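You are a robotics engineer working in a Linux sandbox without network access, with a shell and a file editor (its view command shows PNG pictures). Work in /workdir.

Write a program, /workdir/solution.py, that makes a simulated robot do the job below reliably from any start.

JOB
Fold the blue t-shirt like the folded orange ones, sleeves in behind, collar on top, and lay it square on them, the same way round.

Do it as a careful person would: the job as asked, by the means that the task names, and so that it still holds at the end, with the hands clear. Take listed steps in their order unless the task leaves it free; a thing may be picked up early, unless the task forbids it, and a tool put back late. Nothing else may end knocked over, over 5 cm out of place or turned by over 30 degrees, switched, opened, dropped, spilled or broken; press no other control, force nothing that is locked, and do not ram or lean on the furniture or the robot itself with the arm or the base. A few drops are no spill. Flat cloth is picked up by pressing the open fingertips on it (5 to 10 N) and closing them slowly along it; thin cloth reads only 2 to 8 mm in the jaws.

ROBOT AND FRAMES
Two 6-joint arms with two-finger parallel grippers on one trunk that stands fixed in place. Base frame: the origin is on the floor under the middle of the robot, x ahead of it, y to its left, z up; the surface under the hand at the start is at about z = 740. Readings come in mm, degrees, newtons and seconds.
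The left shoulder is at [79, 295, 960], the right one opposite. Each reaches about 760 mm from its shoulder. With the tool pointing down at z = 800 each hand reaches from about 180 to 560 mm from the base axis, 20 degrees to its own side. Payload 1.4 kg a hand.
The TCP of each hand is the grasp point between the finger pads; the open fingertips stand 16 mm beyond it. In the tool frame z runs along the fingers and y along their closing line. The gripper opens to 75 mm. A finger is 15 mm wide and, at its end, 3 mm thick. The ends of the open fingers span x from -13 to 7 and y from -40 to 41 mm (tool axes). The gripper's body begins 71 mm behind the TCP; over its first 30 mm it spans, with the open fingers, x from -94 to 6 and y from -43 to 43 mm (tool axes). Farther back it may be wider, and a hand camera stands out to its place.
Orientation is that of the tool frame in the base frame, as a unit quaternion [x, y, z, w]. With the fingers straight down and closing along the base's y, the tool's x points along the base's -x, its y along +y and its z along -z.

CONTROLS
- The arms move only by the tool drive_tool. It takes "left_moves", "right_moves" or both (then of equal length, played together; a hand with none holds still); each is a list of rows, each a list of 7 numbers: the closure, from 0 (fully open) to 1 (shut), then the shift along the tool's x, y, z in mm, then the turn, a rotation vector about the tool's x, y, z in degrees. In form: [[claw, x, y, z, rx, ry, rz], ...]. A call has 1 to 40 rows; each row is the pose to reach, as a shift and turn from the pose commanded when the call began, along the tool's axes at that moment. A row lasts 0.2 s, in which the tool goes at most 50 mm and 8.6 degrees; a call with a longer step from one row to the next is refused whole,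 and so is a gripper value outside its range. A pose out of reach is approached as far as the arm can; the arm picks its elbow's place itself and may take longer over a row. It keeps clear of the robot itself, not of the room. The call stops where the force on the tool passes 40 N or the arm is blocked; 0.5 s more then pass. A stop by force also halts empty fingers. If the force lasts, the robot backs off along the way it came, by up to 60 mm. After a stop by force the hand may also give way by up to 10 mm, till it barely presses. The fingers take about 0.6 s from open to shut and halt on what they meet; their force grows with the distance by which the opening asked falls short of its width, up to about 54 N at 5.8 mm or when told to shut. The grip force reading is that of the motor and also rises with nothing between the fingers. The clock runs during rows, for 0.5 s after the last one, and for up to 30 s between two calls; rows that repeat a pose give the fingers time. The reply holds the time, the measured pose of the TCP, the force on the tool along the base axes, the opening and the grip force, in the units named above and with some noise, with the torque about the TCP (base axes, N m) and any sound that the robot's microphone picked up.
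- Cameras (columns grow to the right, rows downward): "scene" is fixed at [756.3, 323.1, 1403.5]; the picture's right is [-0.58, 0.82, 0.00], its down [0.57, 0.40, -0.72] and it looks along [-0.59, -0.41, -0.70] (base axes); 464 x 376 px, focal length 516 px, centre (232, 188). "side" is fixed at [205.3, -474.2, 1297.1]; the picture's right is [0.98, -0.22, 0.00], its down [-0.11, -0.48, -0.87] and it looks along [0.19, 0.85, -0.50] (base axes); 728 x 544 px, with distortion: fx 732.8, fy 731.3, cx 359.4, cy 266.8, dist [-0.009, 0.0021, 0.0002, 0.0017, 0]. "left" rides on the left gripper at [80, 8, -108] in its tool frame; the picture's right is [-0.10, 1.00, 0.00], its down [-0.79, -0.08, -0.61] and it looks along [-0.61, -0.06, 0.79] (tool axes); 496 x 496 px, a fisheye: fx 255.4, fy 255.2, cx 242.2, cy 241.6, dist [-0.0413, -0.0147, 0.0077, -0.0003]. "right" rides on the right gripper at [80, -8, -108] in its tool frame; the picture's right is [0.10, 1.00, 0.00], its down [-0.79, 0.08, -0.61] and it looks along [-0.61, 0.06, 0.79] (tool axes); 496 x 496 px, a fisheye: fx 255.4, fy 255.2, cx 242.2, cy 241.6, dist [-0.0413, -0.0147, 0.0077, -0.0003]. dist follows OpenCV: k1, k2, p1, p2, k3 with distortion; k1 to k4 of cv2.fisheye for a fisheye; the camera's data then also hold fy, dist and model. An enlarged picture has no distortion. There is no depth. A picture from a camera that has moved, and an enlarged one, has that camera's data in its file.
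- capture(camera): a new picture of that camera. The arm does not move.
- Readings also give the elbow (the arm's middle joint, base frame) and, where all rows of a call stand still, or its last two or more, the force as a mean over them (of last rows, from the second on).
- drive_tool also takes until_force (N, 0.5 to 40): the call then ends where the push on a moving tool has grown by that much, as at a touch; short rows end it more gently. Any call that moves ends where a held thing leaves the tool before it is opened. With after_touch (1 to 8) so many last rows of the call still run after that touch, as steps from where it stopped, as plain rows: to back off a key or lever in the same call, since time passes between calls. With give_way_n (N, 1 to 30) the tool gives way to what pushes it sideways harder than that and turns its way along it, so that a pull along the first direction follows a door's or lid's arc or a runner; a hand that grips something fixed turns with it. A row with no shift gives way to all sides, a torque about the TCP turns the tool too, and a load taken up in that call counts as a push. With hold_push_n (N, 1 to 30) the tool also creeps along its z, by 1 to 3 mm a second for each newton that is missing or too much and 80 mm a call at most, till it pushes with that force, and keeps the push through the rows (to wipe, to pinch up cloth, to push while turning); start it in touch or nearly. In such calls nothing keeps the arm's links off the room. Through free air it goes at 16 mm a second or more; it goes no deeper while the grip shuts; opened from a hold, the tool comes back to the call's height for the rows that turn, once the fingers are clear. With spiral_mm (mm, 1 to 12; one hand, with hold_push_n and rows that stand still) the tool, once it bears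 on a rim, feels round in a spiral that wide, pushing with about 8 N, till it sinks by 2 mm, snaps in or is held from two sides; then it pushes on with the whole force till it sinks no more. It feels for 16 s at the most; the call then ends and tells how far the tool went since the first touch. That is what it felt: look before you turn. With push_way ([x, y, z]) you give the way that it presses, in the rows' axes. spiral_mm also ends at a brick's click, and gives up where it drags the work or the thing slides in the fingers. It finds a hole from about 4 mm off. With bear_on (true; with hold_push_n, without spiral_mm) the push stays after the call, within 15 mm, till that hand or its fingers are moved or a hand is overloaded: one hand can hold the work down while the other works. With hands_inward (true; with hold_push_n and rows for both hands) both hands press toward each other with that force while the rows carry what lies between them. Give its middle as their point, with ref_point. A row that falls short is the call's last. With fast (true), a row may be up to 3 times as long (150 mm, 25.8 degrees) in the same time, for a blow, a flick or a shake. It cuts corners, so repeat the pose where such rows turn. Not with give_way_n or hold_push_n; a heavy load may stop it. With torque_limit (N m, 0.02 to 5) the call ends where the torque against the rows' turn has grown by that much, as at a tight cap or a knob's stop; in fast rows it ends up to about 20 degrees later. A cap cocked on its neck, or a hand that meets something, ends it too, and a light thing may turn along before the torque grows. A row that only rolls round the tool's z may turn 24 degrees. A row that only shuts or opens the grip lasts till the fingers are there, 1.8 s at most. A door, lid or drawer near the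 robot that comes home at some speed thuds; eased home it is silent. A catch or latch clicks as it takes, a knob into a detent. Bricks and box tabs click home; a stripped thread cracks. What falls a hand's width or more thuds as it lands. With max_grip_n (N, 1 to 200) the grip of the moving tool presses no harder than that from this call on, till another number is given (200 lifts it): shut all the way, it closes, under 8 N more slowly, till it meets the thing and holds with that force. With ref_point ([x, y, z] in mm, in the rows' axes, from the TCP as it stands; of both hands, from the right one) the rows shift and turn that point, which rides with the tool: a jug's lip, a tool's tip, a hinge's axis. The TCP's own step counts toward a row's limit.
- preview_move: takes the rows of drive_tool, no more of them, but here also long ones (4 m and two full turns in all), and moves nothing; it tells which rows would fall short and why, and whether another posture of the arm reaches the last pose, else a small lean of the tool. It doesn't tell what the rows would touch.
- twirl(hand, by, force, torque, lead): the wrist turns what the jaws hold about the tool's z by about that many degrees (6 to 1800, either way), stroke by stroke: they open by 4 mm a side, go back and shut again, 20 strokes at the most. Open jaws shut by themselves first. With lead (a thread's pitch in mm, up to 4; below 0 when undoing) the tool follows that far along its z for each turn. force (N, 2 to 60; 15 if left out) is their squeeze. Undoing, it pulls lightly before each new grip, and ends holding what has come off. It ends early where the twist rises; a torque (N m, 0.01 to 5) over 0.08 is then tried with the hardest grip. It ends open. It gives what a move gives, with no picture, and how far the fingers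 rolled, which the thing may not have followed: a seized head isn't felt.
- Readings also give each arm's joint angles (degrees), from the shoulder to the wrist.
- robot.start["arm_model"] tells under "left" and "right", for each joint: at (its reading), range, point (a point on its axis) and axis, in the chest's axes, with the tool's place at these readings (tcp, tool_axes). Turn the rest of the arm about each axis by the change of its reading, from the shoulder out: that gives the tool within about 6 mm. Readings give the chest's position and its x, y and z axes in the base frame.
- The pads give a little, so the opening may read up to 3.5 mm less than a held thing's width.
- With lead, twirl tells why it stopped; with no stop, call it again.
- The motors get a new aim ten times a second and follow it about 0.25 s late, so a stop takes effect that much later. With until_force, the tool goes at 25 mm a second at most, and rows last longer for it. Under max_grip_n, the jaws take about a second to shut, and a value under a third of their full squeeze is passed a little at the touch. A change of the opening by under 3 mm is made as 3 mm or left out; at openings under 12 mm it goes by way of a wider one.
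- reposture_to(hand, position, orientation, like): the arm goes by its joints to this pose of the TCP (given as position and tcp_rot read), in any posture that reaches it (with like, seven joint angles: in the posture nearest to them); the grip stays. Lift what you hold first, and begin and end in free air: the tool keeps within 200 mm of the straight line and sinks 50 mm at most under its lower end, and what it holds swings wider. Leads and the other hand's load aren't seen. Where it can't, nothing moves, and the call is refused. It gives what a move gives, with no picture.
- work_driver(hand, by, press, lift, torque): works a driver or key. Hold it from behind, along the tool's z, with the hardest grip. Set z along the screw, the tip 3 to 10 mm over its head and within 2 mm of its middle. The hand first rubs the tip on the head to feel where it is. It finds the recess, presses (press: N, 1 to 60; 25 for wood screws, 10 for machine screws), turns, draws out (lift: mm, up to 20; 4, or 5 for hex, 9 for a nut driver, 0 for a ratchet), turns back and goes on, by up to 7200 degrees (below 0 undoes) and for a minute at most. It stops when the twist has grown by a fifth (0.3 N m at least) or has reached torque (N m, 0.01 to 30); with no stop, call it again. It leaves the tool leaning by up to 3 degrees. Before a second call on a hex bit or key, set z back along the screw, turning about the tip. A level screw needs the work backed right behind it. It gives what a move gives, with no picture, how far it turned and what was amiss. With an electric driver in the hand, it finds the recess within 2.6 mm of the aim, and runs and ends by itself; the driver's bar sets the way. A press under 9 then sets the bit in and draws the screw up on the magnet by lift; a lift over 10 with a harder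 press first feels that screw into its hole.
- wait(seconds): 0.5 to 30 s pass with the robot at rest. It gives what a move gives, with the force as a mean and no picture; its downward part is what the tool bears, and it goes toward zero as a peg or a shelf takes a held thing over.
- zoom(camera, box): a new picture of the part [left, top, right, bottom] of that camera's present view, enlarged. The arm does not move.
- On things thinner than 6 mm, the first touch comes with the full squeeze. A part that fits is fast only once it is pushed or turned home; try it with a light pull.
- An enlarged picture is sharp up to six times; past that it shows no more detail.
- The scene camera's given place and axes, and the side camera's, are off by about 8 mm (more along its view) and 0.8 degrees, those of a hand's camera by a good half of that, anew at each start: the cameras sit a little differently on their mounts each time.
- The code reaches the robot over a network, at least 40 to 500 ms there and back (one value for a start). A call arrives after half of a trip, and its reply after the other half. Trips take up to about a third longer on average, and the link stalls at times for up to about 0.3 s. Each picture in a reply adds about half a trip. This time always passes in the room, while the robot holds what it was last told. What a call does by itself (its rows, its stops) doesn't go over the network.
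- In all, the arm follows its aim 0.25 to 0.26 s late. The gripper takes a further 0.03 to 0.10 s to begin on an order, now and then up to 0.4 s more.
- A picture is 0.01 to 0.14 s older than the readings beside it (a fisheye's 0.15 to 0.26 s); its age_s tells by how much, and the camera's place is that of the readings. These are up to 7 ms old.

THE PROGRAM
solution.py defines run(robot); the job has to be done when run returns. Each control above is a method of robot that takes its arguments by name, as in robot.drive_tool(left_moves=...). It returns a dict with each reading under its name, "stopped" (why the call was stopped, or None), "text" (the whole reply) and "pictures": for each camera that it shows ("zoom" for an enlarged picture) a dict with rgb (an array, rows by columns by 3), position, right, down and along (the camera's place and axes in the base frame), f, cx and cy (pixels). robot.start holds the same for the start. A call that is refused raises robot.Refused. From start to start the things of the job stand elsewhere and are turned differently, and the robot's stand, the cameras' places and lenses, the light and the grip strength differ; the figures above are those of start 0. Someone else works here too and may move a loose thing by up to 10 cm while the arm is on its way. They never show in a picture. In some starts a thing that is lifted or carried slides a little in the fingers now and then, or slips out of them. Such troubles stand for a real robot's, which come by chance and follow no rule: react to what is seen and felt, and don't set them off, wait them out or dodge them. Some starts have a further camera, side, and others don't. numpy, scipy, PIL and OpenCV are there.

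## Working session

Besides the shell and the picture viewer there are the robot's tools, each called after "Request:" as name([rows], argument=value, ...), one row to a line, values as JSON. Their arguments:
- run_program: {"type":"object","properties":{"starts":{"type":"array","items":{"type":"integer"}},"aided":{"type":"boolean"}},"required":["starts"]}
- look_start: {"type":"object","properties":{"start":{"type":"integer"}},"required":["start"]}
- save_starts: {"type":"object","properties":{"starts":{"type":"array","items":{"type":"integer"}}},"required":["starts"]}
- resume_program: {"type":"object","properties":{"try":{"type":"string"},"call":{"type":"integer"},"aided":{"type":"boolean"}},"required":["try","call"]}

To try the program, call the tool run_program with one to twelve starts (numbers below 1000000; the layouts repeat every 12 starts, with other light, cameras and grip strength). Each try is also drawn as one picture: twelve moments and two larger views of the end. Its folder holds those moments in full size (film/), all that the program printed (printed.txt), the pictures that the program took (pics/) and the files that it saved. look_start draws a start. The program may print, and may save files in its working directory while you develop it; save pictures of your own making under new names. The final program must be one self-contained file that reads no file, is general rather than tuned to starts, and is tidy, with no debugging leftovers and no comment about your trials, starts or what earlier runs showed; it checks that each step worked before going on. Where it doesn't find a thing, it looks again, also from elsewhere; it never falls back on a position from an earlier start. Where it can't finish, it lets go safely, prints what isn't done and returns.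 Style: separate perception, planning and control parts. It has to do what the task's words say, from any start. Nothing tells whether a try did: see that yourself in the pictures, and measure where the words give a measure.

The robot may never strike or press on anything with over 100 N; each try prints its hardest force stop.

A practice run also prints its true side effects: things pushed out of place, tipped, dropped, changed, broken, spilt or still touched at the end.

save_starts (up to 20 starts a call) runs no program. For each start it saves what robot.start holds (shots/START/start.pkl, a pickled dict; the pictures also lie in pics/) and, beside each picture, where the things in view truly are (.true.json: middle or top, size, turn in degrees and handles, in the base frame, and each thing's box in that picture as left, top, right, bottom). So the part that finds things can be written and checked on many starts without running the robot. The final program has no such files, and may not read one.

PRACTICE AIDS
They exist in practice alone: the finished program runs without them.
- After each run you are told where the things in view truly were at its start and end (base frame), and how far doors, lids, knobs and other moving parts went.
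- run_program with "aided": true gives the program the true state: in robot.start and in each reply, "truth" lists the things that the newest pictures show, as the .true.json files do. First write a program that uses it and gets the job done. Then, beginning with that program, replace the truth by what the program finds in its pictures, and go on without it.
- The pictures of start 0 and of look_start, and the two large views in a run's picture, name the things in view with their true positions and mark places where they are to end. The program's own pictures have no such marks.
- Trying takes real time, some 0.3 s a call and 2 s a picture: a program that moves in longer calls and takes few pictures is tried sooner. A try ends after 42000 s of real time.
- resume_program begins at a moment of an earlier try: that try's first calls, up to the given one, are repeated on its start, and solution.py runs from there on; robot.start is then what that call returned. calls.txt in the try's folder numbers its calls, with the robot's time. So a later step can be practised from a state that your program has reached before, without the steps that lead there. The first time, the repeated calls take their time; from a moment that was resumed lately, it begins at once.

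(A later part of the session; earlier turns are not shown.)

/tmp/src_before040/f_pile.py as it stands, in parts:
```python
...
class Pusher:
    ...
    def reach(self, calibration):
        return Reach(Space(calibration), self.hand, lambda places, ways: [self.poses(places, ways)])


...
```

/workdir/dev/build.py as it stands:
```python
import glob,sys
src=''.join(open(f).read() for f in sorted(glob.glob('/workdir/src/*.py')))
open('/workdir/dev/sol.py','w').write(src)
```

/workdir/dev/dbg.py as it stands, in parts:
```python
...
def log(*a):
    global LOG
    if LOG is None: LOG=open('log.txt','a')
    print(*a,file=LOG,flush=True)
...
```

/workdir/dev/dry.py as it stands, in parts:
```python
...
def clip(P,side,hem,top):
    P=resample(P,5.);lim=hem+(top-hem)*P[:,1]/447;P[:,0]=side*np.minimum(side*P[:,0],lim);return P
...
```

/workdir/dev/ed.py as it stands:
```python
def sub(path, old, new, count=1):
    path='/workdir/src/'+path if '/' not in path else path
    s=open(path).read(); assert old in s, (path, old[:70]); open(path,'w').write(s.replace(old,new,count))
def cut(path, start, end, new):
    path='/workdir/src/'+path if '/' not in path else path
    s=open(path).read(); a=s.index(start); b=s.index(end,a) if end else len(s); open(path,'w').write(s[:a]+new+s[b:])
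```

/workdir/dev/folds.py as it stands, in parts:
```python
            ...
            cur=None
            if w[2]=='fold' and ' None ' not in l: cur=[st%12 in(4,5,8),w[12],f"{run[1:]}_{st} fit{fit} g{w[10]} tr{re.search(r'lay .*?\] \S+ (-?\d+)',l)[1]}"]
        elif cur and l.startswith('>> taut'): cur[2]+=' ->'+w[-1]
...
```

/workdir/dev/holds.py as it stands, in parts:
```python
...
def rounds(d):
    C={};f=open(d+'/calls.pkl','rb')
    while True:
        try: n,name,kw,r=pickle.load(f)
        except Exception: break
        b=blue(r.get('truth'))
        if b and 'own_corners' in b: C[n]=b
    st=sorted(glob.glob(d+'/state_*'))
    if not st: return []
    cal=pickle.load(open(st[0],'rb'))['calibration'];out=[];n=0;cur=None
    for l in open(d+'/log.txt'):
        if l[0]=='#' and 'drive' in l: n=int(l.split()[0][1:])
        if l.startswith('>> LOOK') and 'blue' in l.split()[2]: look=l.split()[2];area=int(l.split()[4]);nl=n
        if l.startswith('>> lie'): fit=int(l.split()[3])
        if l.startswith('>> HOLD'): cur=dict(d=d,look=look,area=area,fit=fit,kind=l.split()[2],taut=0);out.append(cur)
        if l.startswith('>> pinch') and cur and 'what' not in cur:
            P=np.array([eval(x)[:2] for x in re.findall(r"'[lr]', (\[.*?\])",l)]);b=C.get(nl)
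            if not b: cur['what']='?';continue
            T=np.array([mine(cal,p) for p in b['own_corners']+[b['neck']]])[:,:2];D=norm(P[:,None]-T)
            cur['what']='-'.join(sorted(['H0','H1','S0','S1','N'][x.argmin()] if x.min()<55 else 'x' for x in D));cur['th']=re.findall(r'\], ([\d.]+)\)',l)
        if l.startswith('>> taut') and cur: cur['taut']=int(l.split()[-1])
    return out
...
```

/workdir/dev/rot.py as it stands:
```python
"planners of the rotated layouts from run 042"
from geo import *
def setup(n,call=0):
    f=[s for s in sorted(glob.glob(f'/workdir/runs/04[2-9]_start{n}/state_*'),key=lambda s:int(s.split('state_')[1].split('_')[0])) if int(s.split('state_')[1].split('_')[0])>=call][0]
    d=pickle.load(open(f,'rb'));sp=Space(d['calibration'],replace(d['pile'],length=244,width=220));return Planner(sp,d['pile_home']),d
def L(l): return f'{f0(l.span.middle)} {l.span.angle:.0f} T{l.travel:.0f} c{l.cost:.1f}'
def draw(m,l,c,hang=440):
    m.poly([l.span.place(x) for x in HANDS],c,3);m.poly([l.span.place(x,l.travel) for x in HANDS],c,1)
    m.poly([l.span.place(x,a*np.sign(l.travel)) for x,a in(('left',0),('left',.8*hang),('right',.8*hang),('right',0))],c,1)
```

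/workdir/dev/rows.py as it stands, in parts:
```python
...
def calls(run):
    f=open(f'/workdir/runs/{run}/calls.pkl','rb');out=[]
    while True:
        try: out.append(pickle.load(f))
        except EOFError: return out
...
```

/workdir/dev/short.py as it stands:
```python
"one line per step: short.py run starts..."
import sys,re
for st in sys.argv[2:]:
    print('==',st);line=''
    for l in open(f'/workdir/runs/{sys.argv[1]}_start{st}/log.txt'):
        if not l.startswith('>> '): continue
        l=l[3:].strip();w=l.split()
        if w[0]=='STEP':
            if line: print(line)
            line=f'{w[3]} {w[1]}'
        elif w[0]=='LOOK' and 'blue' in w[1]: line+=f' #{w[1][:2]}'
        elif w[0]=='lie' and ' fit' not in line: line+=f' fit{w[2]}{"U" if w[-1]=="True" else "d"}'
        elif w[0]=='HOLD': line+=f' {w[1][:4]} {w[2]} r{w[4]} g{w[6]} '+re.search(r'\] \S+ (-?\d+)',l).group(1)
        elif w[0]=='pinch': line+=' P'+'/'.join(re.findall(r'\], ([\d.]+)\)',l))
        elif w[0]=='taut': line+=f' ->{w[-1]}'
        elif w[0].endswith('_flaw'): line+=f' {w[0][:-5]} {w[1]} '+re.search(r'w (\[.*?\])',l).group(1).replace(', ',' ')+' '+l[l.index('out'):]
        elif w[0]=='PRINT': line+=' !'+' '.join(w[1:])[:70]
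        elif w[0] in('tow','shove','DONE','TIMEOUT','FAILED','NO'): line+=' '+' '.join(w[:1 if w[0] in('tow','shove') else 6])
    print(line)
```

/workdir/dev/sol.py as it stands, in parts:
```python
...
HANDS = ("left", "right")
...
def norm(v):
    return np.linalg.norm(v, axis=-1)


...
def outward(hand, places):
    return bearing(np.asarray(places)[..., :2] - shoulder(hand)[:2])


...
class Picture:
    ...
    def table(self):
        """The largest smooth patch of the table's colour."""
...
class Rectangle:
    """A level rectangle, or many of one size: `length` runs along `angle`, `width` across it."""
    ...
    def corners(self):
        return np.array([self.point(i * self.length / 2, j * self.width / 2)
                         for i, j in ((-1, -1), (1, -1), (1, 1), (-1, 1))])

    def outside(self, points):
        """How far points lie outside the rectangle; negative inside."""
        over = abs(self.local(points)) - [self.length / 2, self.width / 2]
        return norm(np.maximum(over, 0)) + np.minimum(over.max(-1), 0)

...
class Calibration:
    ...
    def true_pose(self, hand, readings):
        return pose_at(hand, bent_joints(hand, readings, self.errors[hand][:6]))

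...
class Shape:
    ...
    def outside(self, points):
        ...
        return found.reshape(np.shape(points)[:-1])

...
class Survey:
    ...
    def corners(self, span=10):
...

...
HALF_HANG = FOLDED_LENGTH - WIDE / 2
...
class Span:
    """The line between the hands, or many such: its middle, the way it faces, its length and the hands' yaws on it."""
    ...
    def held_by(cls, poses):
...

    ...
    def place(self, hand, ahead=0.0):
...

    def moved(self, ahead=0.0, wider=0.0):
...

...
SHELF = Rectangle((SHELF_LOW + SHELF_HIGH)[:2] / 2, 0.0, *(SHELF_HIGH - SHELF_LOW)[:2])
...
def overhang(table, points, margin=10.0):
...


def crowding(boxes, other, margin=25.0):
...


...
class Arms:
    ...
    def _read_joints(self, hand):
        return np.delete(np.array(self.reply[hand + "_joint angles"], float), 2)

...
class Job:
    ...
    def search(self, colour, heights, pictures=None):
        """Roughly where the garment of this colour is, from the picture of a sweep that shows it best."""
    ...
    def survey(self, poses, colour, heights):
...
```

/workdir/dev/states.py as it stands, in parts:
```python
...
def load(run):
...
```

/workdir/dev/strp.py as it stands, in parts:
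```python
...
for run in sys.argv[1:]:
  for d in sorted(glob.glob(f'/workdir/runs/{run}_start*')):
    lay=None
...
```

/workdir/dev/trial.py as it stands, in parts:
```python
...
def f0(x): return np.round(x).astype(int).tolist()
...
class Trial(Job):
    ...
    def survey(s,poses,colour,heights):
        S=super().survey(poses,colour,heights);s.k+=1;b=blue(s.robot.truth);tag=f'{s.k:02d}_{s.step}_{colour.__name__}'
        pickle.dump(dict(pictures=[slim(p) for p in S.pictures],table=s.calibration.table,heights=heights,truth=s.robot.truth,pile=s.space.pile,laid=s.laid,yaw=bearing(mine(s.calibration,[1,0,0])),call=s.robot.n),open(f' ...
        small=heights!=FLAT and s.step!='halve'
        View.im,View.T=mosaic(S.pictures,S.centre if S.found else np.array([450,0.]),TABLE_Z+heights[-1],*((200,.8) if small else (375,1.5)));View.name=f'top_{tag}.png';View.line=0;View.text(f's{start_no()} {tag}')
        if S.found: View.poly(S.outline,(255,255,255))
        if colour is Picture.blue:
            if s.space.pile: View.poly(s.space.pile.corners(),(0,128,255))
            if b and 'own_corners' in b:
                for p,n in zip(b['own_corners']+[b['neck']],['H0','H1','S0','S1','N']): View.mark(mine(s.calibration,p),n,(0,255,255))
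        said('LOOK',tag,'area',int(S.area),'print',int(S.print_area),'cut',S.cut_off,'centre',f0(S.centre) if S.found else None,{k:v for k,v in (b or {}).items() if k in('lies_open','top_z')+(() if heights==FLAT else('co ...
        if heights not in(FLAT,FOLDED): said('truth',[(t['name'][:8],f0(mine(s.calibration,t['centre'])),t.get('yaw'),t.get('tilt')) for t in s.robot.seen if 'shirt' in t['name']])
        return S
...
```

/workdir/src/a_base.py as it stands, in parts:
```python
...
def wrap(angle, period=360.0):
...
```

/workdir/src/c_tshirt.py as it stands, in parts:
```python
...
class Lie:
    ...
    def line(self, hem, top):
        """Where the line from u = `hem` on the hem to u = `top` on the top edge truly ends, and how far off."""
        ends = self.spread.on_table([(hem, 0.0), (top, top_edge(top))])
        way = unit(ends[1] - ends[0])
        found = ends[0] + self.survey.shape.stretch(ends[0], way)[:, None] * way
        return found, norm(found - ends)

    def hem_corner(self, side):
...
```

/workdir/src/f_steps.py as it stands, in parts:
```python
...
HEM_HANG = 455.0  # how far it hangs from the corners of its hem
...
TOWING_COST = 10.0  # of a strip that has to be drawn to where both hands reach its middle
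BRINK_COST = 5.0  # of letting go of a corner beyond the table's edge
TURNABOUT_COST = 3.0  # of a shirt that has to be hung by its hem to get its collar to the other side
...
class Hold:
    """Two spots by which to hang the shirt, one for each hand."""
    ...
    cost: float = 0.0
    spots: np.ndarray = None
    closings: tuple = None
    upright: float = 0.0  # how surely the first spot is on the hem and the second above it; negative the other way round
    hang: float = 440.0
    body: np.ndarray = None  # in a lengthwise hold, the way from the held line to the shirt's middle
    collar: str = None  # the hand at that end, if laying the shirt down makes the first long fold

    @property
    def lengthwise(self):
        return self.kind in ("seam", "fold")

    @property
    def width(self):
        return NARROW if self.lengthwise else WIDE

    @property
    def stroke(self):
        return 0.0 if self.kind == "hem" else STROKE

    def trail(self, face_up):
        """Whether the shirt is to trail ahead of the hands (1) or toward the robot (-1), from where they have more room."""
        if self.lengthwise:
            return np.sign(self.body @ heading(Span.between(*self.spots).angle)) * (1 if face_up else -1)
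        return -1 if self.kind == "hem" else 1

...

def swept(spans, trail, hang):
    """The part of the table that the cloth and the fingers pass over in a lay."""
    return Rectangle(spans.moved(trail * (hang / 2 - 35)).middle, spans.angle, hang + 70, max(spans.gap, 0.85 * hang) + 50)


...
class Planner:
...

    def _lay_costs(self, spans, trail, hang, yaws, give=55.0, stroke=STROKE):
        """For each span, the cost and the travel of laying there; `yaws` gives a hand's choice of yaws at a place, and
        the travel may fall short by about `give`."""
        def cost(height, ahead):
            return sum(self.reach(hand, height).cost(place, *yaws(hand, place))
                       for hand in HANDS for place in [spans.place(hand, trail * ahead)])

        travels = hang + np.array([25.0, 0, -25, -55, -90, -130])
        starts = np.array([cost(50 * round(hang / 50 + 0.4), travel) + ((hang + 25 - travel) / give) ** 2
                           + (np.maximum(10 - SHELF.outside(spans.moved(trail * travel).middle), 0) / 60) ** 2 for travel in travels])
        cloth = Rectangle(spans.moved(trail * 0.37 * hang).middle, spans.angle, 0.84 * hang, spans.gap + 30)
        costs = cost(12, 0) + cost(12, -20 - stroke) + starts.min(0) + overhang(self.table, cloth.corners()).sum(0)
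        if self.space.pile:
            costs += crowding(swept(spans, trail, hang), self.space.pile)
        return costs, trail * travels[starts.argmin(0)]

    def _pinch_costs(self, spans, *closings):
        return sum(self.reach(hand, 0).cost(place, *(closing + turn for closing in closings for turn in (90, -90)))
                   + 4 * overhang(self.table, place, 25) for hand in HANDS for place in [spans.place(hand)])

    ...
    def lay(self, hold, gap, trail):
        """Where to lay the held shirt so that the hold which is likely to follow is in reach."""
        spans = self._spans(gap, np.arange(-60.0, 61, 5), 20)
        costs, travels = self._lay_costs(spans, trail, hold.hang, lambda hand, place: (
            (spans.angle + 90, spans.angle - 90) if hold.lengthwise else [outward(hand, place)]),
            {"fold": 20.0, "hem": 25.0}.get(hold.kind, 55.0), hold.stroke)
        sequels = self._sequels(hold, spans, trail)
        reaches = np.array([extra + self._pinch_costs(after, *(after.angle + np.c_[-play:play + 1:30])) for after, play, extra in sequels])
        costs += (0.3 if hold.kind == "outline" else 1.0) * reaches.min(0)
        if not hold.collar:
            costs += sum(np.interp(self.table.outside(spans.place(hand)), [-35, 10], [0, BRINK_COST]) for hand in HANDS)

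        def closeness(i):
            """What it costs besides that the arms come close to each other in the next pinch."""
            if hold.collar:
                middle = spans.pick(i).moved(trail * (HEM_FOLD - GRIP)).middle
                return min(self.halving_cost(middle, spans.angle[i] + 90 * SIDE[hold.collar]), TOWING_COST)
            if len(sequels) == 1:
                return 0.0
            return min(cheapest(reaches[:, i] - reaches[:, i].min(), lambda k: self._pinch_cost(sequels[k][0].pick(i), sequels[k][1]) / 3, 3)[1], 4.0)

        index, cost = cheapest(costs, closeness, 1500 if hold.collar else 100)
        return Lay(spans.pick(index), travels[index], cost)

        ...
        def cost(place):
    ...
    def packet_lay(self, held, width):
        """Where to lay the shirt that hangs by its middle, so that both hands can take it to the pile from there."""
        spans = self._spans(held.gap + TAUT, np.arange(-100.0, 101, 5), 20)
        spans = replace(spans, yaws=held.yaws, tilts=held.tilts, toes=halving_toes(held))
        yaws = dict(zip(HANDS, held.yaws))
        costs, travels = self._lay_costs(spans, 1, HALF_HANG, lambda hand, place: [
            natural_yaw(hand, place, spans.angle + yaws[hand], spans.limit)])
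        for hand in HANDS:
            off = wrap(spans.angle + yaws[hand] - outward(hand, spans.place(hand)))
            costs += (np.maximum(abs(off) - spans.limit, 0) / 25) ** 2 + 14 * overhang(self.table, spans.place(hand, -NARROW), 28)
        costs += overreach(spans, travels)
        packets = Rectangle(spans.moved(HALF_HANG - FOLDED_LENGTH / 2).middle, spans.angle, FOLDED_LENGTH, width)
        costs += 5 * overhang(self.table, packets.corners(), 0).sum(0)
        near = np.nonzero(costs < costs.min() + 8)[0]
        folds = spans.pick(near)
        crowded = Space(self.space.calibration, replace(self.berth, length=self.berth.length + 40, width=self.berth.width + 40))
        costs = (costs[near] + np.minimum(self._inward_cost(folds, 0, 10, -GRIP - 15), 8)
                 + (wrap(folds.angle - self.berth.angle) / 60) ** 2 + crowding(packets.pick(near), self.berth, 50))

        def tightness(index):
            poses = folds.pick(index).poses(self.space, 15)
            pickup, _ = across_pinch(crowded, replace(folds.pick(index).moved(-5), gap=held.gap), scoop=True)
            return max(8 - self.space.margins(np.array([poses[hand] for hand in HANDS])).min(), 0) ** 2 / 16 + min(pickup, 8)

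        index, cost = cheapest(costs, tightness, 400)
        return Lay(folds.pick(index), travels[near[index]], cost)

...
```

View /tmp/m.png

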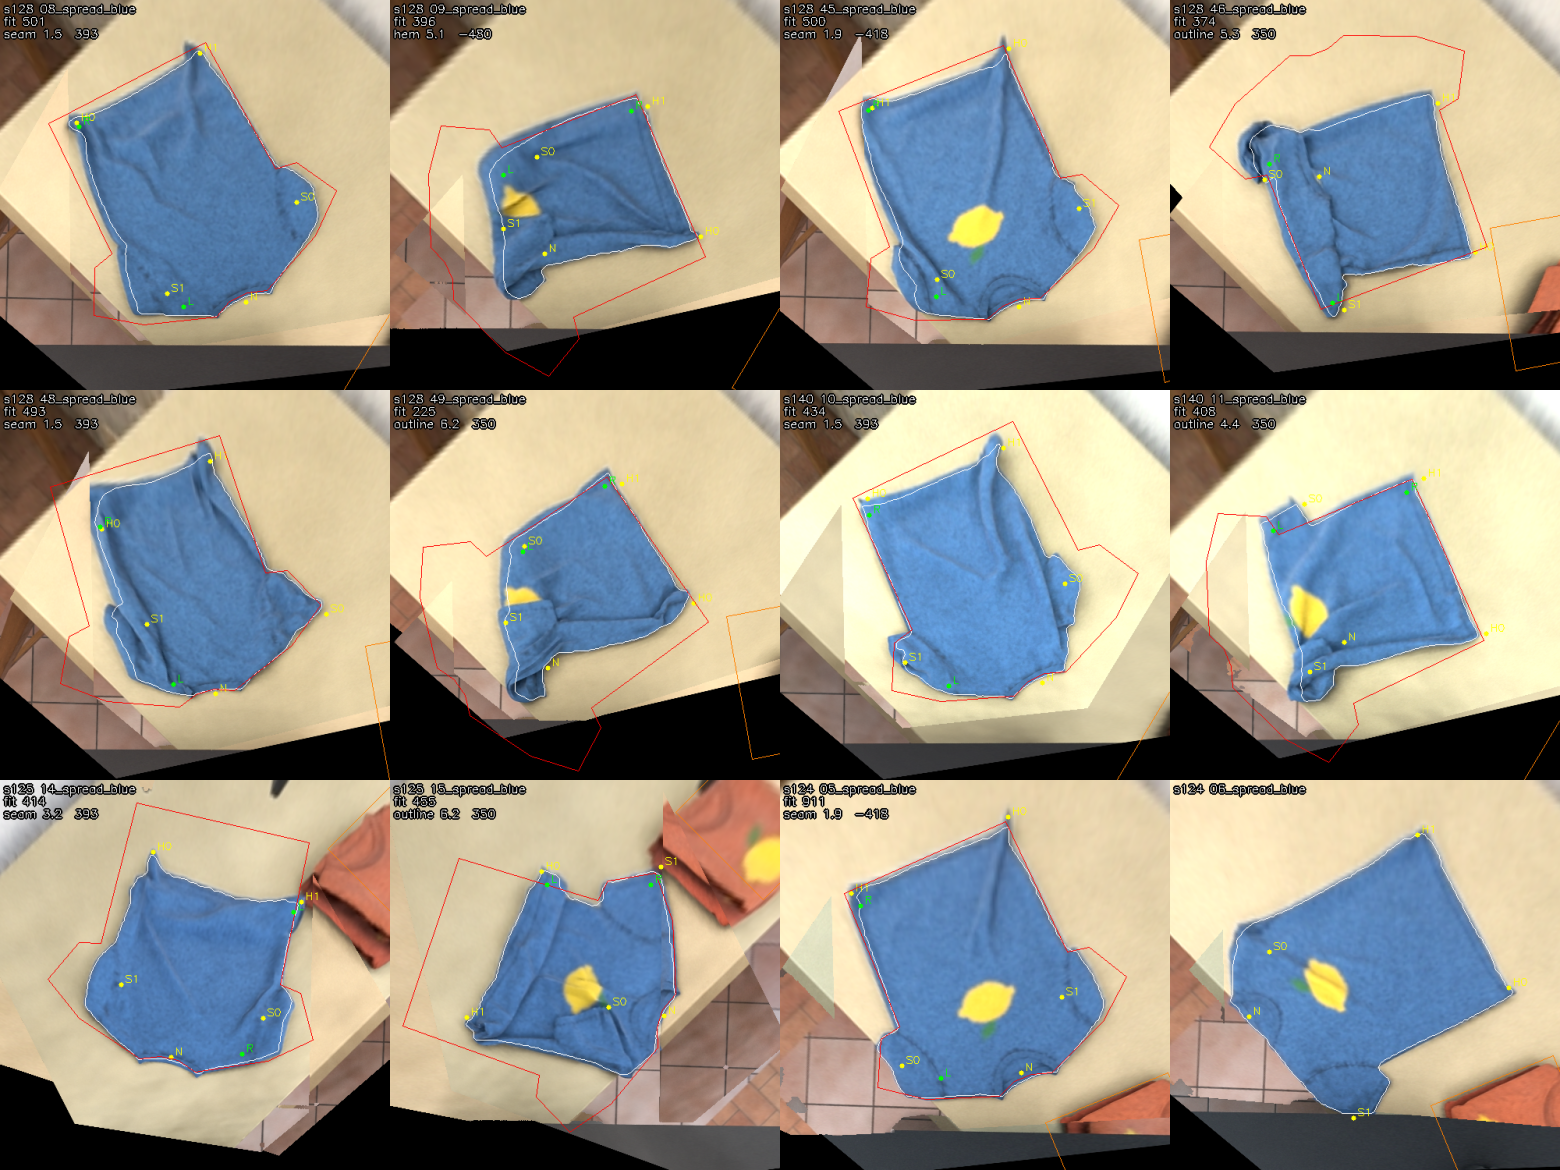

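```bash
cd /workdir/dev; export OMP_NUM_THREADS=1; cat > /tmp/e.py <<'EOF'
from ed import *
cut('f_steps.py','        travels = hang + np.array([25.0','        cloth = Rectangle(spans.moved(trail * 0.37','''        travels = hang + np.array([25.0, 0, -15, -30, -55, -90, -130])
        starts = np.array([cost(50 * round(hang / 50 + 0.4), travel) + ((hang + 25 - travel) / give) ** 2
                           + brushing(spans.moved(trail * travel)) for travel in travels])
''')
sub('f_steps.py','def swept(','''def brushing(spans):
    """The cost of the shirt hanging against the shelf at these spans; if it does so at one end only, that end folds under."""
    cloth = replace(spans, gap=max(spans.gap + 40, 400))
    left, right = (np.maximum(10 - SHELF.outside(cloth.place(hand)), 0) for hand in HANDS)
    return ((left + right) / 120) ** 2 + ((left - right) / TWIST) ** 2


def swept(''')
sub('f_steps.py','BRINK_COST =','TWIST = 16\nBRINK_COST =')
EOF
PYTHONPATH=. python3 /tmp/e.py; python3 build.py; cat > /tmp/g.py <<'EOF'
import sys;sys.path.insert(0,'/workdir/dev')
from rot import *
ims=[]
for n,call in((124,100),(125,200),(128,200),(120,30),(127,30)):
    P,d=setup(n,call);ch=P.collar_hand;up=1. if ch=='right' else -1.
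    print(n,'collar',ch)
    for name,h,gap,tr in(('hem',Hold('hem',hang=HEM_HANG),290,-1),('hem240',Hold('hem',hang=HEM_HANG),240,-1),('seam-',Hold('seam',upright=up,hang=393),410,-1),('fold-',Hold('fold',upright=up,hang=337,collar=ch),440,-1)):
        o=[]
        for B in(1000,16.):
            sol.TWIST=B;l=P.lay(h,gap,tr);o.append(L(l)+' far'+str([round(float(P.table.outside(l.span.place(x,tr*.85*h.hang)))) for x in HANDS])+' x'+str([round(replace(l.span,gap=max(400,gap+40)).place(x,l.travel)[0]) for x in HANDS]))
        print('  ',name,o[0],'' if o[0]==o[1] else ' => '+o[1])
EOF
time python3 /tmp/g.py
```

```text
124 collar left
   hem [640, -220] 25 T-480 c3.3 far[-44, -317] x[120, 289]  => [660, -200] 20 T-455 c5.6 far[-17, -281] x[164, 301]
   hem240 [640, -120] 35 T-480 c2.5 far[-56, -293] x[132, 362]  => [660, -160] 25 T-455 c3.9 far[-39, -265] x[163, 332]
   seam- [540, -280] 30 T-393 c2.2 far[0, -322] x[87, 312]  => [540, -280] 30 T-303 c6.1 far[0, -322] x[165, 390]
   fold- [520, -340] 25 T-362 c10.5 far[-8, -296] x[90, 293]  => [560, -260] 10 T-362 c13.0 far[61, -301] x[162, 245]
125 collar right
   hem [660, 180] -20 T-480 c2.0 far[-312, -51] x[277, 141]  => [660, 180] -20 T-455 c3.3 far[-312, -51] x[301, 164]
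   hem240 [660, 140] -25 T-480 c1.6 far[-297, -73] x[309, 140]  => [660, 140] -25 T-455 c2.9 far[-297, -73] x[332, 163]
   seam- [540, 320] -10 T-393 c0.5 far[-263, 0] x[192, 114]  => [560, 280] -10 T-363 c1.8 far[-306, 14] x[242, 163]
   fold- [500, 240] 5 T-362 c7.3 far[-194, 84] x[118, 160]  => [500, 240] 5 T-362 c8.0 far[-194, 84] x[118, 160]
128 collar left
   hem [640, -220] 20 T-480 c2.0 far[-61, -323] x[121, 257]  => [660, -200] 20 T-455 c3.4 far[-62, -323] x[164, 301]
   hem240 [660, -140] 25 T-480 c1.4 far[-69, -294] x[140, 309]  => [660, -140] 25 T-455 c2.8 far[-69, -294] x[163, 332]
   seam- [560, -280] 10 T-418 c0.7 far[17, -316] x[109, 187]  => [560, -280] 10 T-363 c1.8 far[17, -316] x[163, 242]
   fold- [500, -240] -5 T-362 c7.7 far[88, -191] x[160, 118]  => [500, -240] -5 T-362 c8.3 far[88, -191] x[160, 118]
120 collar right
   hem [660, 140] -10 T-480 c0.8 far[-112, -64] x[222, 153]  => [660, 60] 5 T-480 c1.1 far[-71, -99] x[164, 199]
   hem240 [640, 60] 5 T-480 c0.7 far[-53, -76] x[144, 179]  => [640, 40] 0 T-480 c0.8 far[-62, -64] x[160, 160]
   seam- [580, 160] -5 T-418 c0.1 far[-72, -40] x[183, 144]  => [580, 160] -5 T-393 c0.3 far[-72, -40] x[208, 169]
   fold- [500, 200] 0 T-362 c2.0 far[-20, -24] x[138, 138]  => [500, 200] 0 T-337 c3.5 far[-20, -24] x[163, 163]
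127 collar right
   hem [660, 0] 5 T-480 c0.6 far[-60, -77] x[164, 199]  => [640, -20] 0 T-480 c0.7 far[-51, -44] x[160, 160]
   hem240 [660, 0] 5 T-480 c0.6 far[-61, -76] x[164, 199]  => [640, -20] 0 T-480 c0.7 far[-51, -44] x[160, 160]
   seam- [580, 160] -5 T-418 c0.1 far[-70, -24] x[183, 144]  => [580, 160] -5 T-393 c0.3 far[-70, -24] x[208, 169]
   fold- [500, 200] 0 T-362 c2.3 far[-19, -8] x[138, 138]  => [500, 200] 0 T-337 c3.8 far[-19, -8] x[163, 163]
real	2m48.722s
user	2m37.862s
sys	0m10.787s
```

```bash
cd /workdir/dev; export OMP_NUM_THREADS=1; cat > /tmp/e.py <<'EOF'
from ed import *
cut('f_steps.py','def brushing','def swept(','''def brushing(spans, twist):
    """The cost of the shirt hanging against the shelf at these spans; if it does so at one end only, that end folds under."""
    cloth = replace(spans, gap=max(spans.gap + 40, 400))
    left, right, middle = (np.maximum(10 - SHELF.outside(place), 0) for place in (*map(cloth.place, HANDS), spans.middle))
    return (middle / 60) ** 2 + ((left - right) / twist) ** 2


''')
sub('f_steps.py','TWIST = 16\n','')
cut('f_steps.py','    def _lay_costs','    def _pinch_costs','''    def _lay_costs(self, hold, spans, trail, yaws):
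        """For each span, the cost and the travel of laying there; `yaws` gives a hand's choice of yaws at a place."""
        def cost(height, ahead):
            return sum(self.reach(hand, height).cost(place, *yaws(hand, place))
                       for hand in HANDS for place in [spans.place(hand, trail * ahead)])

        hang, (shortfall, twist) = hold.hang, hold.leeway
        travels = hang + np.array([25.0, 0, -25, -55, -90, -130])
        starts = np.array([cost(50 * round(hang / 50 + 0.4), travel) + ((hang + 25 - travel) / shortfall) ** 2
                           + brushing(spans.moved(trail * travel), twist) for travel in travels])
        cloth = Rectangle(spans.moved(trail * 0.37 * hang).middle, spans.angle, 0.84 * hang, spans.gap + 30)
        costs = cost(12, 0) + cost(12, -20 - hold.stroke) + starts.min(0) + overhang(self.table, cloth.corners()).sum(0)
        if self.space.pile:
            costs += crowding(swept(spans, trail, hang), self.space.pile)
        return costs, trail * travels[starts.argmin(0)]

''')
sub('f_steps.py','''    def trail(self, face_up):''','''    @property
    def leeway(self):
        """By how much the lay's travel may fall short, and one end of the shirt press deeper on the shelf than the other."""
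        return {"fold": (20.0, np.inf), "hem": (25.0, 18.0)}.get(self.kind, (55.0, 40.0))

    def trail(self, face_up):''')
sub('f_steps.py','''self._lay_costs(spans, trail, hold.hang, lambda hand, place: (
            (spans.angle + 90, spans.angle - 90) if hold.lengthwise else [outward(hand, place)]),
            {"fold": 20.0, "hem": 25.0}.get(hold.kind, 55.0), hold.stroke)''','''self._lay_costs(hold, spans, trail, lambda hand, place: (
            (spans.angle + 90, spans.angle - 90) if hold.lengthwise else [outward(hand, place)]))''')
sub('f_steps.py','self._lay_costs(spans, 1, HALF_HANG, lambda','self._lay_costs(Hold("middle", hang=HALF_HANG), spans, 1, lambda')
sub('c_tshirt.py','''        """Where the line from u = `hem` on the hem to u = `top` on the top edge truly ends, and how far off."""''','''        """Where the line from u = `hem` on the hem to u = `top` on the top edge truly ends, and how far off. An end
        at the table's edge is taken a little farther in."""''')
sub('c_tshirt.py','''        return found, norm(found - ends)
''','''        inset = np.clip(self.survey.table.outside(found) + 12, 0, 14)
        return found + np.outer(inset * [1, -1], way), norm(found - ends)
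''')
EOF
PYTHONPATH=. python3 /tmp/e.py; python3 build.py; python3 short.py 042 137 | sed -n 1,75p | cut -c1-170
```

```text
== 137
28 spread #02 shove
40 spread #04 shove
52 spread #06 shove
64 spread #08 shove
76 spread #10 shove
88 spread #12 shove
100 spread #14 shove
112 spread #16 shove
124 spread #18 shove
136 spread #20 shove
148 spread #22 shove
162 spread #24 fit292d outl 7.6 r0 g0.0 172 P4.9/8.3 ->403
186 spread #25 fit167U hem 6.1 r3 g-0.0 230 P4.9/5.3 ->399
208 spread #26 fit702U hem 6.0 r4 g-0.0 214 P7.8/3.4 ->227
224 spread #27 fit464U seam 1.5 r0 g1.0 376 P3.9/3.4 ->369
240 spread #28 #29 #30 fit581U fold 0.5 r0 g1.0 408 P3.4/3.6
266 tuck #31 fit838U !flaws [1. 0.8 0.2 0. 1.1] 5.0 -37.0
272 spread fit838U seam 1.5 r1 g1.0 399 P2.6/3.9 ->417
282 spread #32 #33 #34 fit729U fold 0.5 r0 g1.0 430 P2.7/3.4
308 tuck #35 fit821U !flaws [0.4 1.1 0.1 0. 0.4] -2.0 -22.0
314 spread fit821U seam 2.1 r1 g1.0 397 P3.1/4.4 ->416
324 spread #36 #37 #38 fit787U fold 1.1 r0 g1.0 429 P2.9/3.7
350 tuck #39 fit827U !flaws [0.4 0.9 0.1 0. 0.5] -6.0 -12.0 P5.4/4.2
360 halve #40 strip 0.65 [207 195 185 187 187] out 10 fill 0.91 print [67, -16] crease 6 P7.0/6.3
370 stack #41 packet 5.33 [190 197 201 204 196] out 5 fill 0.93 print [-49, -11] crease 44
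376 spread fit99U outl 8.0 r0 g0.0 183 P7.5/6.8 ->171
386 spread #42 fit323d outl 7.1 r2 g0.0 163 P4.4/7.7 ->153
402 spread #43 fit167U outl 5.9 r0 g0.0 372 P10.2/5.1 ->373
418 spread #44 fit208U outl 5.0 r0 g0.0 330 P3.6/5.1 ->382
436 spread #45 fit92U outl 5.1 r1 g-0.0 316 P4.1/4.8 ->375
454 spread #46 fit434d seam 2.3 r0 g1.0 360 P3.6/4.1 ->428
472 spread #47 fit550U seam 3.2 r1 g1.0 393 P3.7/3.4 ->455
490 spread #48 #49 #50 fit682U fold 0.6 r0 g1.0 413 P4.8/4.8
516 tuck #51 fit687U !flaws [1.3 0.5 0.2 0.1 0.9] -0.0 -40.0
522 spread fit687U seam 2.3 r1 g1.0 391 P3.9/3.4 ->444
534 spread #52 #53 #54 fit688U fold 0.6 r0 g1.0 421 P4.1/4.4
560 tuck #55 fit738U !flaws [1.3 0.9 0.1 0.1 0.7] -9.0 -32.0
566 spread fit738U seam 2.8 r1 g1.0 404 P4.2/3.1 ->448
578 spread #56 #57 #58 fit597U fold 1.4 r0 g1.0 411 P3.7/4.1
604 tuck #59 fit683U !flaws [1.4 1. 0.1 0.1 1. ] -16.0 -46.0
610 spread fit683U seam 2.2 r1 g1.0 399 P2.9/3.7 ->445
622 spread #60 #61 #62 fit673U fold 1.0 r0 g1.0 419 P3.6/4.2
648 tuck #63 fit641U !flaws [1.2 1. 0.2 0.2 0.5] -13.0 -63.0
654 spread fit641U seam 2.4 r1 g1.0 394 P3.2/3.4 ->412
664 spread #64 #65 #66 fit776U fold 1.0 r0 g1.0 427 P3.2/3.7
690 tuck #67 fit779U !flaws [1.3 0.9 0. 0. 1.3] -8.0 -51.0
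696 spread fit779U seam 2.2 r1 g1.0 400 P2.4/2.9 ->441
708 spread #68 #69 #70 fit618U fold 1.3 r0 g1.0 414 P3.6/3.6
734 tuck #71 fit779U !flaws [1.1 0.9 0.1 0. 0.7] -11.0 -37.0
740 spread fit779U seam 2.1 r1 g1.0 399 P2.6/4.2 ->446
752 spread #72 #73 #74 fit609U fold 1.0 r0 g1.0 407 P4.4/4.4
778 tuck #75 fit763U !flaws [0.8 1.1 0.2 0. 0.9] -4.0 -43.0
784 spread fit763U seam 2.1 r1 g1.0 404 P2.7/4.1 ->446
796 spread #76 #77 #78 fit625U seam 3.2 r2 g1.0 413 P4.9/3.9 ->452
826 spread #79 fit673U seam 3.1 r2 g1.0 389 P2.9/3.1 ->438
844 spread #80 #81 #82 fit545U fold 0.6 r0 g1.0 406 P3.7/5.3
870 tuck #83 fit734U !flaws [0.7 0.9 0.2 0. 0.4] 3.0 -42.0
876 spread fit734U seam 2.7 r1 g1.0 395 P2.6/4.1 ->441
888 spread #84 #85 #86 fit550U fold 0.7 r0 g1.0 403 P4.2/4.4
914 tuck #87 fit686U !flaws [1.3 0.8 0.1 0.1 0.9] -8.0 -66.0
920 spread fit686U seam 2.8 r1 g1.0 402 P5.4/3.2 ->419
930 spread #88 #89 #90 fit863U seam 3.2 r4 g1.0 420 P3.7/5.4 ->464
960 spread #91 fit879U seam 2.7 r1 g1.0 406 P5.3/3.4 ->423
976 spread #92 #93 #94 fit776U fold 0.3 r0 g1.0 421 P3.6/3.2
1002 tuck #95 fit871U !flaws [0.1 0.8 0.1 0. 0.6] 14.0 9.0 P4.4/3.2
1012 halve #96 strip 0.75 [199 197 195 193 194] out 7 fill 0.94 print [63, 9] crease 0 tow P2.4
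1022 halve #97 strip 0.81 [201 193 194 183 203] out 10 fill 0.92 print [55, 20] crease 188 P9.9/9.7
1032 stack #98 packet 5.32 [202 207 234 252 207] out 26 fill 0.84 print [-57, 25] crease 206
1038 spread fit300U hem 5.7 r0 g0.0 199 P2.6/11.7 ->194
1048 spread #99 fit325d hem 4.7 r0 g0.0 254 P4.8/4.4 ->301
1066 spread #10 fit272U outl 6.6 r0 g0.0 234 P11.2/1.9 ->297
1084 spread #10 fit241U outl 7.3 r3 g0.0 198 P8.5/3.1 ->311 TIMEOUT
```

```bash
cd /workdir/dev; export OMP_NUM_THREADS=1; for s in 120 121 122 126 127 131 124 125 128 136 137 140; do python3 short.py 042 $s | grep -A2 " hem " | grep -v "^--" | awk -v s=$s '/ hem /{h=$0;next} h&&/seam/{print s,h" ||",$0;getline;print "      then",$0} {h=""}' | sed 's/spread //g; s/ r[0-9]* g-\?[01].0//g' | cut -c1-150; done; grep -A14 "LOOK 08_" ../runs/042_start128/log.txt | cut -c1-230
```

```text
120 68 #04 fit447d hem 3.4 212 P6.7/4.4 ->222 || 84 #05 fit482d seam 1.5 386 P3.3/4.1 ->389
      then 100 #06 fit640U fold 1.0 399 P3.0/4.1 ->415
121 84 #05 fit478d hem 2.7 296 P5.3/6.3 ->284 || 100 #06 fit679d seam 1.5 388 P4.2/3.6 ->391
      then 116 #07 fit946U fold 0.1 416 P5.5/4.9
122 70 #04 fit389U hem 3.4 271 P6.0/5.4 ->275 || 86 #05 fit563d seam 1.5 394 P3.6/4.2 ->400
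      then 102 #06 fit853U fold 0.1 411 P3.8/4.4
122 184 #12 fit377U hem 5.4 201 P4.8/3.2 ->215 || 200 #13 fit422d seam 1.6 378 P4.8/4.8 ->426
      then 218 #14 fit484U seam 3.1 343 P3.6/4.2 ->412
126 116 #07 fit327U hem 4.0 216 P7.8/6.5 ->200 || 132 #08 fit373d seam 3.1 380 P5.3/4.3 ->428
      then 150 #09 fit412d seam 4.0 352 P7.4/3.4 ->392
127 238 #14 fit375d hem 4.7 204 P3.8/4.1 ->196 || 254 #15 #16 fit679U seam 3.2 427 P3.6/3.1 ->442
      then 276 #17 fit436U hem 4.4 215 P3.8/6.0 ->219
131 82 #05 fit224d hem 2.9 275 P6.4/4.8 ->286 || 98 #06 fit488d seam 2.0 309 P5.6/3.6 ->323
      then 114 #07 fit459U seam 3.9 334 P3.8/4.1 ->407
124 72 #04 fit676d hem 2.7 298 P3.6/5.8 ->316 || 88 #05 fit911U seam 1.9 365 P3.2/4.0 ->382
      then 104 #06 #07 #08 fit849U seam 5.0 389 P5.0/4.0 ->406
124 446 #30 fit386d hem 2.7 280 P4.0/5.4 ->298 || 462 #31 fit711U seam 1.5 395 P3.2/3.2 ->407
      then 478 #32 #33 #34 fit897U seam 5.4 385 P3.2/4.3 ->425
125 130 #13 fit188d hem 2.7 289 P6.4/6.8 ->295 || 146 #14 fit414d seam 3.2 289 P7.4/4.4 ->308
      then 162 #15 fit455U outl 6.2 200 P6.2/4.4 ->252
125 280 #22 fit367d hem 5.2 312 P8.6/7.2 ->302 || 296 #23 fit420d seam 2.8 362 P3.2/3.2 ->408
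      then 314 #24 #25 #26 fit711U fold 0.4 407 P3.2/4.2
125 474 #40 fit272d hem 4.5 311 P7.0/6.0 ->309 || 490 #41 fit584d seam 2.5 292 P7.6/4.2 ->300
      then 506 #42 fit404d hem 3.3 223 P7.6/6.6 ->240
125 716 #57 fit111U hem 4.6 235 P7.6/4.0 ->250 || 732 #58 fit378U seam 1.8 347 P3.6/4.0 !spread: right hand would fall short: row 2, 3 (row 2: the arm
      then 743 #59 fit438U hem 3.1 234 P6.8/6.8 ->251
128 94 #07 fit448d hem 3.0 245 P7.5/4.0 ->262 || 110 #08 fit501d seam 1.5 401 P3.5/4.5 ->398
      then 128 #09 fit396U hem 5.1 275 P8.2/5.2 ->273
128 526 #41 fit234U hem 6.2 208 P4.5/6.2 ->245 || 544 #42 fit400U seam 1.5 394 P4.0/3.8 ->398
      then 562 #43 fit252U outl 5.6 316 P4.0/5.8 ->329
128 578 #44 fit407d hem 4.7 243 P3.8/4.0 ->290 || 596 #45 fit500U seam 1.9 381 P3.5/4.0 ->370
      then 612 #46 fit374d outl 5.3 293 P5.8/10.2 ->272
128 628 #47 fit340d hem 3.5 211 P5.0/5.2 ->249 || 646 #48 fit493d seam 1.5 335 P3.5/3.8 ->323
      then 664 #49 fit225U outl 6.2 202 P7.0/4.0 ->218
136 232 #15 fit333U hem 5.9 236 P4.8/2.8 ->391 || 254 #16 fit486U seam 2.2 322 P3.9/2.8 ->370
      then 272 #17 fit507U outl 7.5 460 P4.1/3.4 ->518
136 332 #20 fit363U hem 5.1 221 P3.4/3.6 ->226 || 348 #21 fit344U seam 3.0 398 P6.2/3.8 ->454
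      then 366 #22 fit688U hem 3.6 245 P6.3/4.3 ->224
136 562 #33 fit450U hem 3.7 241 P5.7/4.9 ->288 || 580 #34 fit145U seam 2.4 347 P3.1/3.6 !spread: left hand would fall short: row 2 (row 2: the arm wou
      then 594 #35 fit520U seam 6.1 396 P6.7/4.6 ->407
137 208 #26 fit702U hem 6.0 214 P7.8/3.4 ->227 || 224 #27 fit464U seam 1.5 376 P3.9/3.4 ->369
      then 240 #28 #29 #30 fit581U fold 0.5 408 P3.4/3.6
140 130 #09 fit459d hem 3.0 260 P3.8/5.7 ->263 || 146 #10 fit434d seam 1.5 361 P4.2/2.7 ->348
      then 164 #11 fit408U outl 4.4 r1 g-0.7 266 P3.4/7.3 ->276
140 768 #63 fit367U hem 2.8 289 P3.6/6.9 ->289 || 784 #64 fit677d seam 1.9 370 P3.4/3.6 ->362 TIMEOUT
      then 784 #64 fit677d seam 1.9 370 P3.4/3.6 ->362 TIMEOUT
>> LOOK 08_spread_blue area 148675 print 0 cut False centre [460, -259] {'top_z': 772.0, 'lies_open': 0.84}
>> lie score 501 origin [461, -240] angle 207 wings 0.6 0.89 face False
>> HOLD seam 1.5 rank 0 up -1.0 ['l'] gap 401 slack True lay [340, -240] 10.0 393 0.9 None | first [('seam', 1.5), ('seam', 1.5), ('seam', 1.9), ('seam', 1.9), ('seam', 2.0)]
#118 drive_tool t=173.5 real=45/1586 rows=22 {'fast': True} L [256, -233, 764] F[-3, 5, 10] w3.5 R [582, -43, 756] F[0, 0, 7] w4.5 
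>> pinch ('l', [244, -237, -120, 45], 'err', [6, -4, 9], 3.5) ('r', [591, -37, 30, 40], 'err', [1, -5, 2], 4.5)
#120 drive_tool t=177.3 real=69/1661 rows=15 {'fast': True} L [432, -22, 1219] F[-6, 0, -9] w3.0 R [555, -355, 1203] F[6, 4, 6] w4.2 
#122 drive_tool t=178.5 real=15/1678 rows=1 {'fast': True} L [468, -15, 1219] F[-7, 3, -9] w3.0 R [537, -383, 1206] F[-11, 3, -11] w4.2 
#124 drive_tool t=179.7 real=16/1696 rows=2 {'fast': False} L [466, 5, 1220] F[0, -4, -3] w3.0 R [542, -396, 1200] F[6, 4, 7] w4.2 
>> taut 397 -> 398
#126 drive_tool t=181.8 real=27/1731 rows=5 {'fast': True} L [415, -25, 1217] F[4, -5, 6] w3.0 R [477, -400, 1203] F[3, -1, 4] w4.2 
#128 drive_tool t=189.3 real=114/1848 rows=32 {'fast': True} L [255, -57, 856] F[1, 2, -3] w40.5 R [318, -444, 848] F[0, 0, -3] w40.2 
>> STEP spread call 128 t 189.3
#130 drive_tool t=191.7 real=1/1851 rows=8 {'fast': True} L [244, 175, 1123] F[2, -1, 4] w40.5 R [276, -262, 1116] F[0, -2, -3] w40.2 
#131 capture left real=1
#132 capture right real=1
```

```bash
cd /workdir/dev; export OMP_NUM_THREADS=1; grep -n -A8 "def natural_yaw" ../src/a_base.py; cat > twist.py <<'EOF'
"twist of each hand against the held line between pinch and lay: twist.py kind run.."
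import sys,re,glob,pickle;sys.path.insert(0,'/workdir/dev')
from trial import *
for run in sys.argv[2:]:
  for d in sorted(glob.glob(f'/workdir/runs/{run}_start*')):
    C={};f=open(d+'/calls.pkl','rb')
    while True:
        try: n,name,kw,r=pickle.load(f);C[n]=r
        except Exception: break
    cal=pickle.load(open(sorted(glob.glob(d+'/state_*'))[0],'rb'))['calibration'];cur=None;prev='-'
    for l in open(d+'/log.txt'):
        w=l.split()
        if l[0]=='#' and 'drive' in l: n=int(w[0][1:])
        if l.startswith('>> LOOK') and 'blue' in w[2]: look=w[2][:2];area=int(w[4])//1000
        if l.startswith('>> STEP') and cur and 'P' in cur and 'E' not in cur:
            cur['E']={h:cal.true_pose(h,np.delete(np.array(C[n][h+'_joint angles'],float),2)) for h in HANDS}
        if l.startswith('>> lie'):
            if cur and 'E' in cur and re.fullmatch(sys.argv[1],cur['prev']+'>'+cur['kind']):
                a,b=Span.held_by(cur['P']),Span.held_by(cur['E'])
                print(d[-3:],cur['look'],cur['prev'][:4],cur['kind'],'collar','R' if cur['up']>0 else 'L','turn',round(float(wrap(b.angle-a.angle))),'skew',f0(wrap(np.add(a.yaws,90),180)),'twist',f0(wrap(np.subtract(b.yaws,a.yaws))),cur['T'],'area',cur['area'],'->',area,'fit',w[3])
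            cur=None
        if l.startswith('>> HOLD'): cur=dict(look=look,kind=w[2],prev=prev,area=area,up=float(w[7]),T=re.search(r'\] \S+ (-?\d+)',l[l.index('lay'):]).group(1));prev=w[2]
        if l.startswith('>> pinch') and cur and 'P' not in cur: cur['P']={h:np.r_[p[:2],740,p[2:],0] for h,p in zip(HANDS,map(eval,re.findall(r"'[lr]', (\[.*?\])",l)))}
EOF
python3 twist.py 'hem>seam' 042; echo; python3 twist.py '(outline|seam)>seam' 042
```

```text
107:def natural_yaw(hand, place, yaw, limit=180.0):
108-    """The yaw, give or take full turns, that suits the way the arm points, and is at most `limit` off it."""
109-    out = outward(hand, place)
110-    usual = -SIDE[hand] * np.minimum(-SIDE[hand] * out, 45.0)
111-    return np.clip(usual + wrap(yaw - usual), out - limit, out + limit)
112-
113-
114-def pose_at(hand, q):
115-    tip, axes = tool_frame(hand, q)
120 05 hem seam collar R turn 72 skew [-10, -40] twist [-4, -2] -418 area 137 -> 139 fit 640
121 06 hem seam collar R turn 72 skew [-20, 40] twist [-3, 3] -418 area 159 -> 154 fit 946
122 05 hem seam collar R turn 86 skew [-30, -40] twist [-2, -1] -393 area 152 -> 151 fit 853
122 13 hem seam collar R turn 81 skew [-10, -20] twist [-4, -2] -393 area 123 -> 129 fit 484
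124 05 hem seam collar L turn -89 skew [40, 0] twist [53, 5] -418 area 165 -> 166 fit 849
124 31 hem seam collar L turn -89 skew [40, 0] twist [53, 5] -418 area 156 -> 161 fit 897
125 14 hem seam collar R turn 95 skew [-10, 30] twist [0, -6] 393 area 116 -> 108 fit 455
125 23 hem seam collar R turn 13 skew [0, 0] twist [-4, -3] -418 area 98 -> 152 fit 711
125 41 hem seam collar R turn 100 skew [0, -30] twist [0, 89] 368 area 125 -> 83 fit 404
125 43 hem seam collar R turn 103 skew [0, -30] twist [-4, -71] -418 area 119 -> 145 fit 549
125 58 hem seam collar R turn 1 skew [-10, -20] twist [-2, 2] -418 area 121 -> 124 fit 438
125 60 hem seam collar R turn 103 skew [0, -30] twist [-5, -126] -418 area 118 -> 149 fit 614
126 08 hem seam collar R turn 78 skew [-19, 1] twist [-3, -4] -393 area 114 -> 111 fit 412
127 16 hem seam collar R turn 82 skew [-20, 30] twist [-1, -5] 418 area 120 -> 106 fit 436
127 18 hem seam collar R turn 85 skew [-30, 20] twist [0, -2] 418 area 127 -> 150 fit 853
128 08 hem seam collar L turn -109 skew [30, 0] twist [-80, -1] 393 area 148 -> 91 fit 396
128 42 hem seam collar L turn -106 skew [10, 10] twist [-39, 2] -418 area 136 -> 102 fit 252
128 45 hem seam collar L turn -101 skew [30, 10] twist [-58, 2] -418 area 147 -> 105 fit 374
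128 48 hem seam collar L turn -99 skew [30, 0] twist [-88, -1] 393 area 124 -> 85 fit 225
131 06 hem seam collar R turn 95 skew [-20, 30] twist [0, -9] 418 area 131 -> 133 fit 459
136 16 hem seam collar L turn -93 skew [20, 10] twist [72, 4] -418 area 148 -> 147 fit 507
136 21 hem seam collar L turn -107 skew [30, 0] twist [76, 3] -418 area 105 -> 115 fit 688
136 23 hem seam collar L turn -135 skew [-40, 10] twist [69, 80] 368 area 110 -> 41 fit 330
136 34 hem seam collar L turn 3 skew [30, 0] twist [-3, -3] -418 area 116 -> 114 fit 520
137 27 hem seam collar R turn 98 skew [0, -40] twist [-5, -60] -418 area 144 -> 151 fit 581
140 10 hem seam collar L turn -99 skew [30, 0] twist [-89, -1] 393 area 128 -> 103 fit 408

122 14 seam seam collar R turn 8 skew [0, 0] twist [0, 0] 418 area 129 -> 151 fit 649
124 08 seam seam collar L turn -1 skew [0, 10] twist [3, 4] -418 area 166 -> 163 fit 829
124 13 outl seam collar L turn 35 skew [30, 0] twist [3, 4] -372 area 133 -> 142 fit 467
124 34 seam seam collar L turn 3 skew [0, 10] twist [3, 4] -417 area 161 -> 160 fit 853
125 39 outl seam collar R turn 7 skew [0, 0] twist [0, 0] 368 area 91 -> 109 fit 272
125 63 seam seam collar R turn 13 skew [0, 0] twist [0, 0] 359 area 149 -> 139 fit 867
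126 06 outl seam collar L turn 10 skew [-20, 0] twist [0, 0] 416 area 124 -> 128 fit 327
126 09 seam seam collar R turn -2 skew [0, 0] twist [25, -3] -406 area 111 -> 139 fit 519
126 10 seam seam collar R turn 7 skew [0, 0] twist [-5, -3] -393 area 139 -> 160 fit 872
127 07 outl seam collar R turn 5 skew [0, 0] twist [0, 0] 418 area 115 -> 164 fit 915
128 11 outl seam collar L turn 26 skew [30, -20] twist [5, 29] -418 area 116 -> 129 fit 631
128 12 seam seam collar L turn -11 skew [0, 0] twist [-1, -1] 365 area 129 -> 134 fit 852
128 15 outl seam collar L turn 0 skew [-10, 0] twist [2, 3] -418 area 113 -> 152 fit 671
131 07 seam seam collar R turn 2 skew [10, 0] twist [10, -3] -406 area 133 -> 144 fit 753
136 32 outl seam collar R turn -21 skew [0, 10] twist [0, 0] 338 area 112 -> 130 fit 450
136 35 seam seam collar L turn -93 skew [40, 0] twist [49, 5] -374 area 114 -> 118 fit 404
136 37 outl seam collar L turn 30 skew [40, 0] twist [3, 4] -406 area 120 -> 145 fit 813
137 46 outl seam collar R turn 0 skew [0, 0] twist [0, 0] 362 area 114 -> 146 fit 550
137 47 seam seam collar R turn 9 skew [-10, 0] twist [-2, -2] -380 area 146 -> 144 fit 682
137 78 seam seam collar R turn -4 skew [1, 1] twist [-1, 0] 357 area 154 -> 126 fit 673
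137 79 seam seam collar R turn 9 skew [-10, 0] twist [-2, -2] -418 area 126 -> 153 fit 545
137 90 seam seam collar R turn -2 skew [0, 0] twist [1, 1] 364 area 164 -> 146 fit 879
137 91 seam seam collar R turn 3 skew [-10, 0] twist [-2, -2] -418 area 146 -> 163 fit 776
140 14 outl seam collar L turn 13 skew [10, 0] twist [1, 1] 371 area 134 -> 123 fit 558
140 15 seam seam collar L turn -6 skew [10, 0] twist [0, 0] 393 area 123 -> 134 fit 535
140 16 seam seam collar L turn 0 skew [10, 10] twist [0, 0] 393 area 134 -> 136 fit 346
140 17 seam seam collar L turn 15 skew [0, 0] twist [3, 3] -366 area 136 -> 120 fit 391
```

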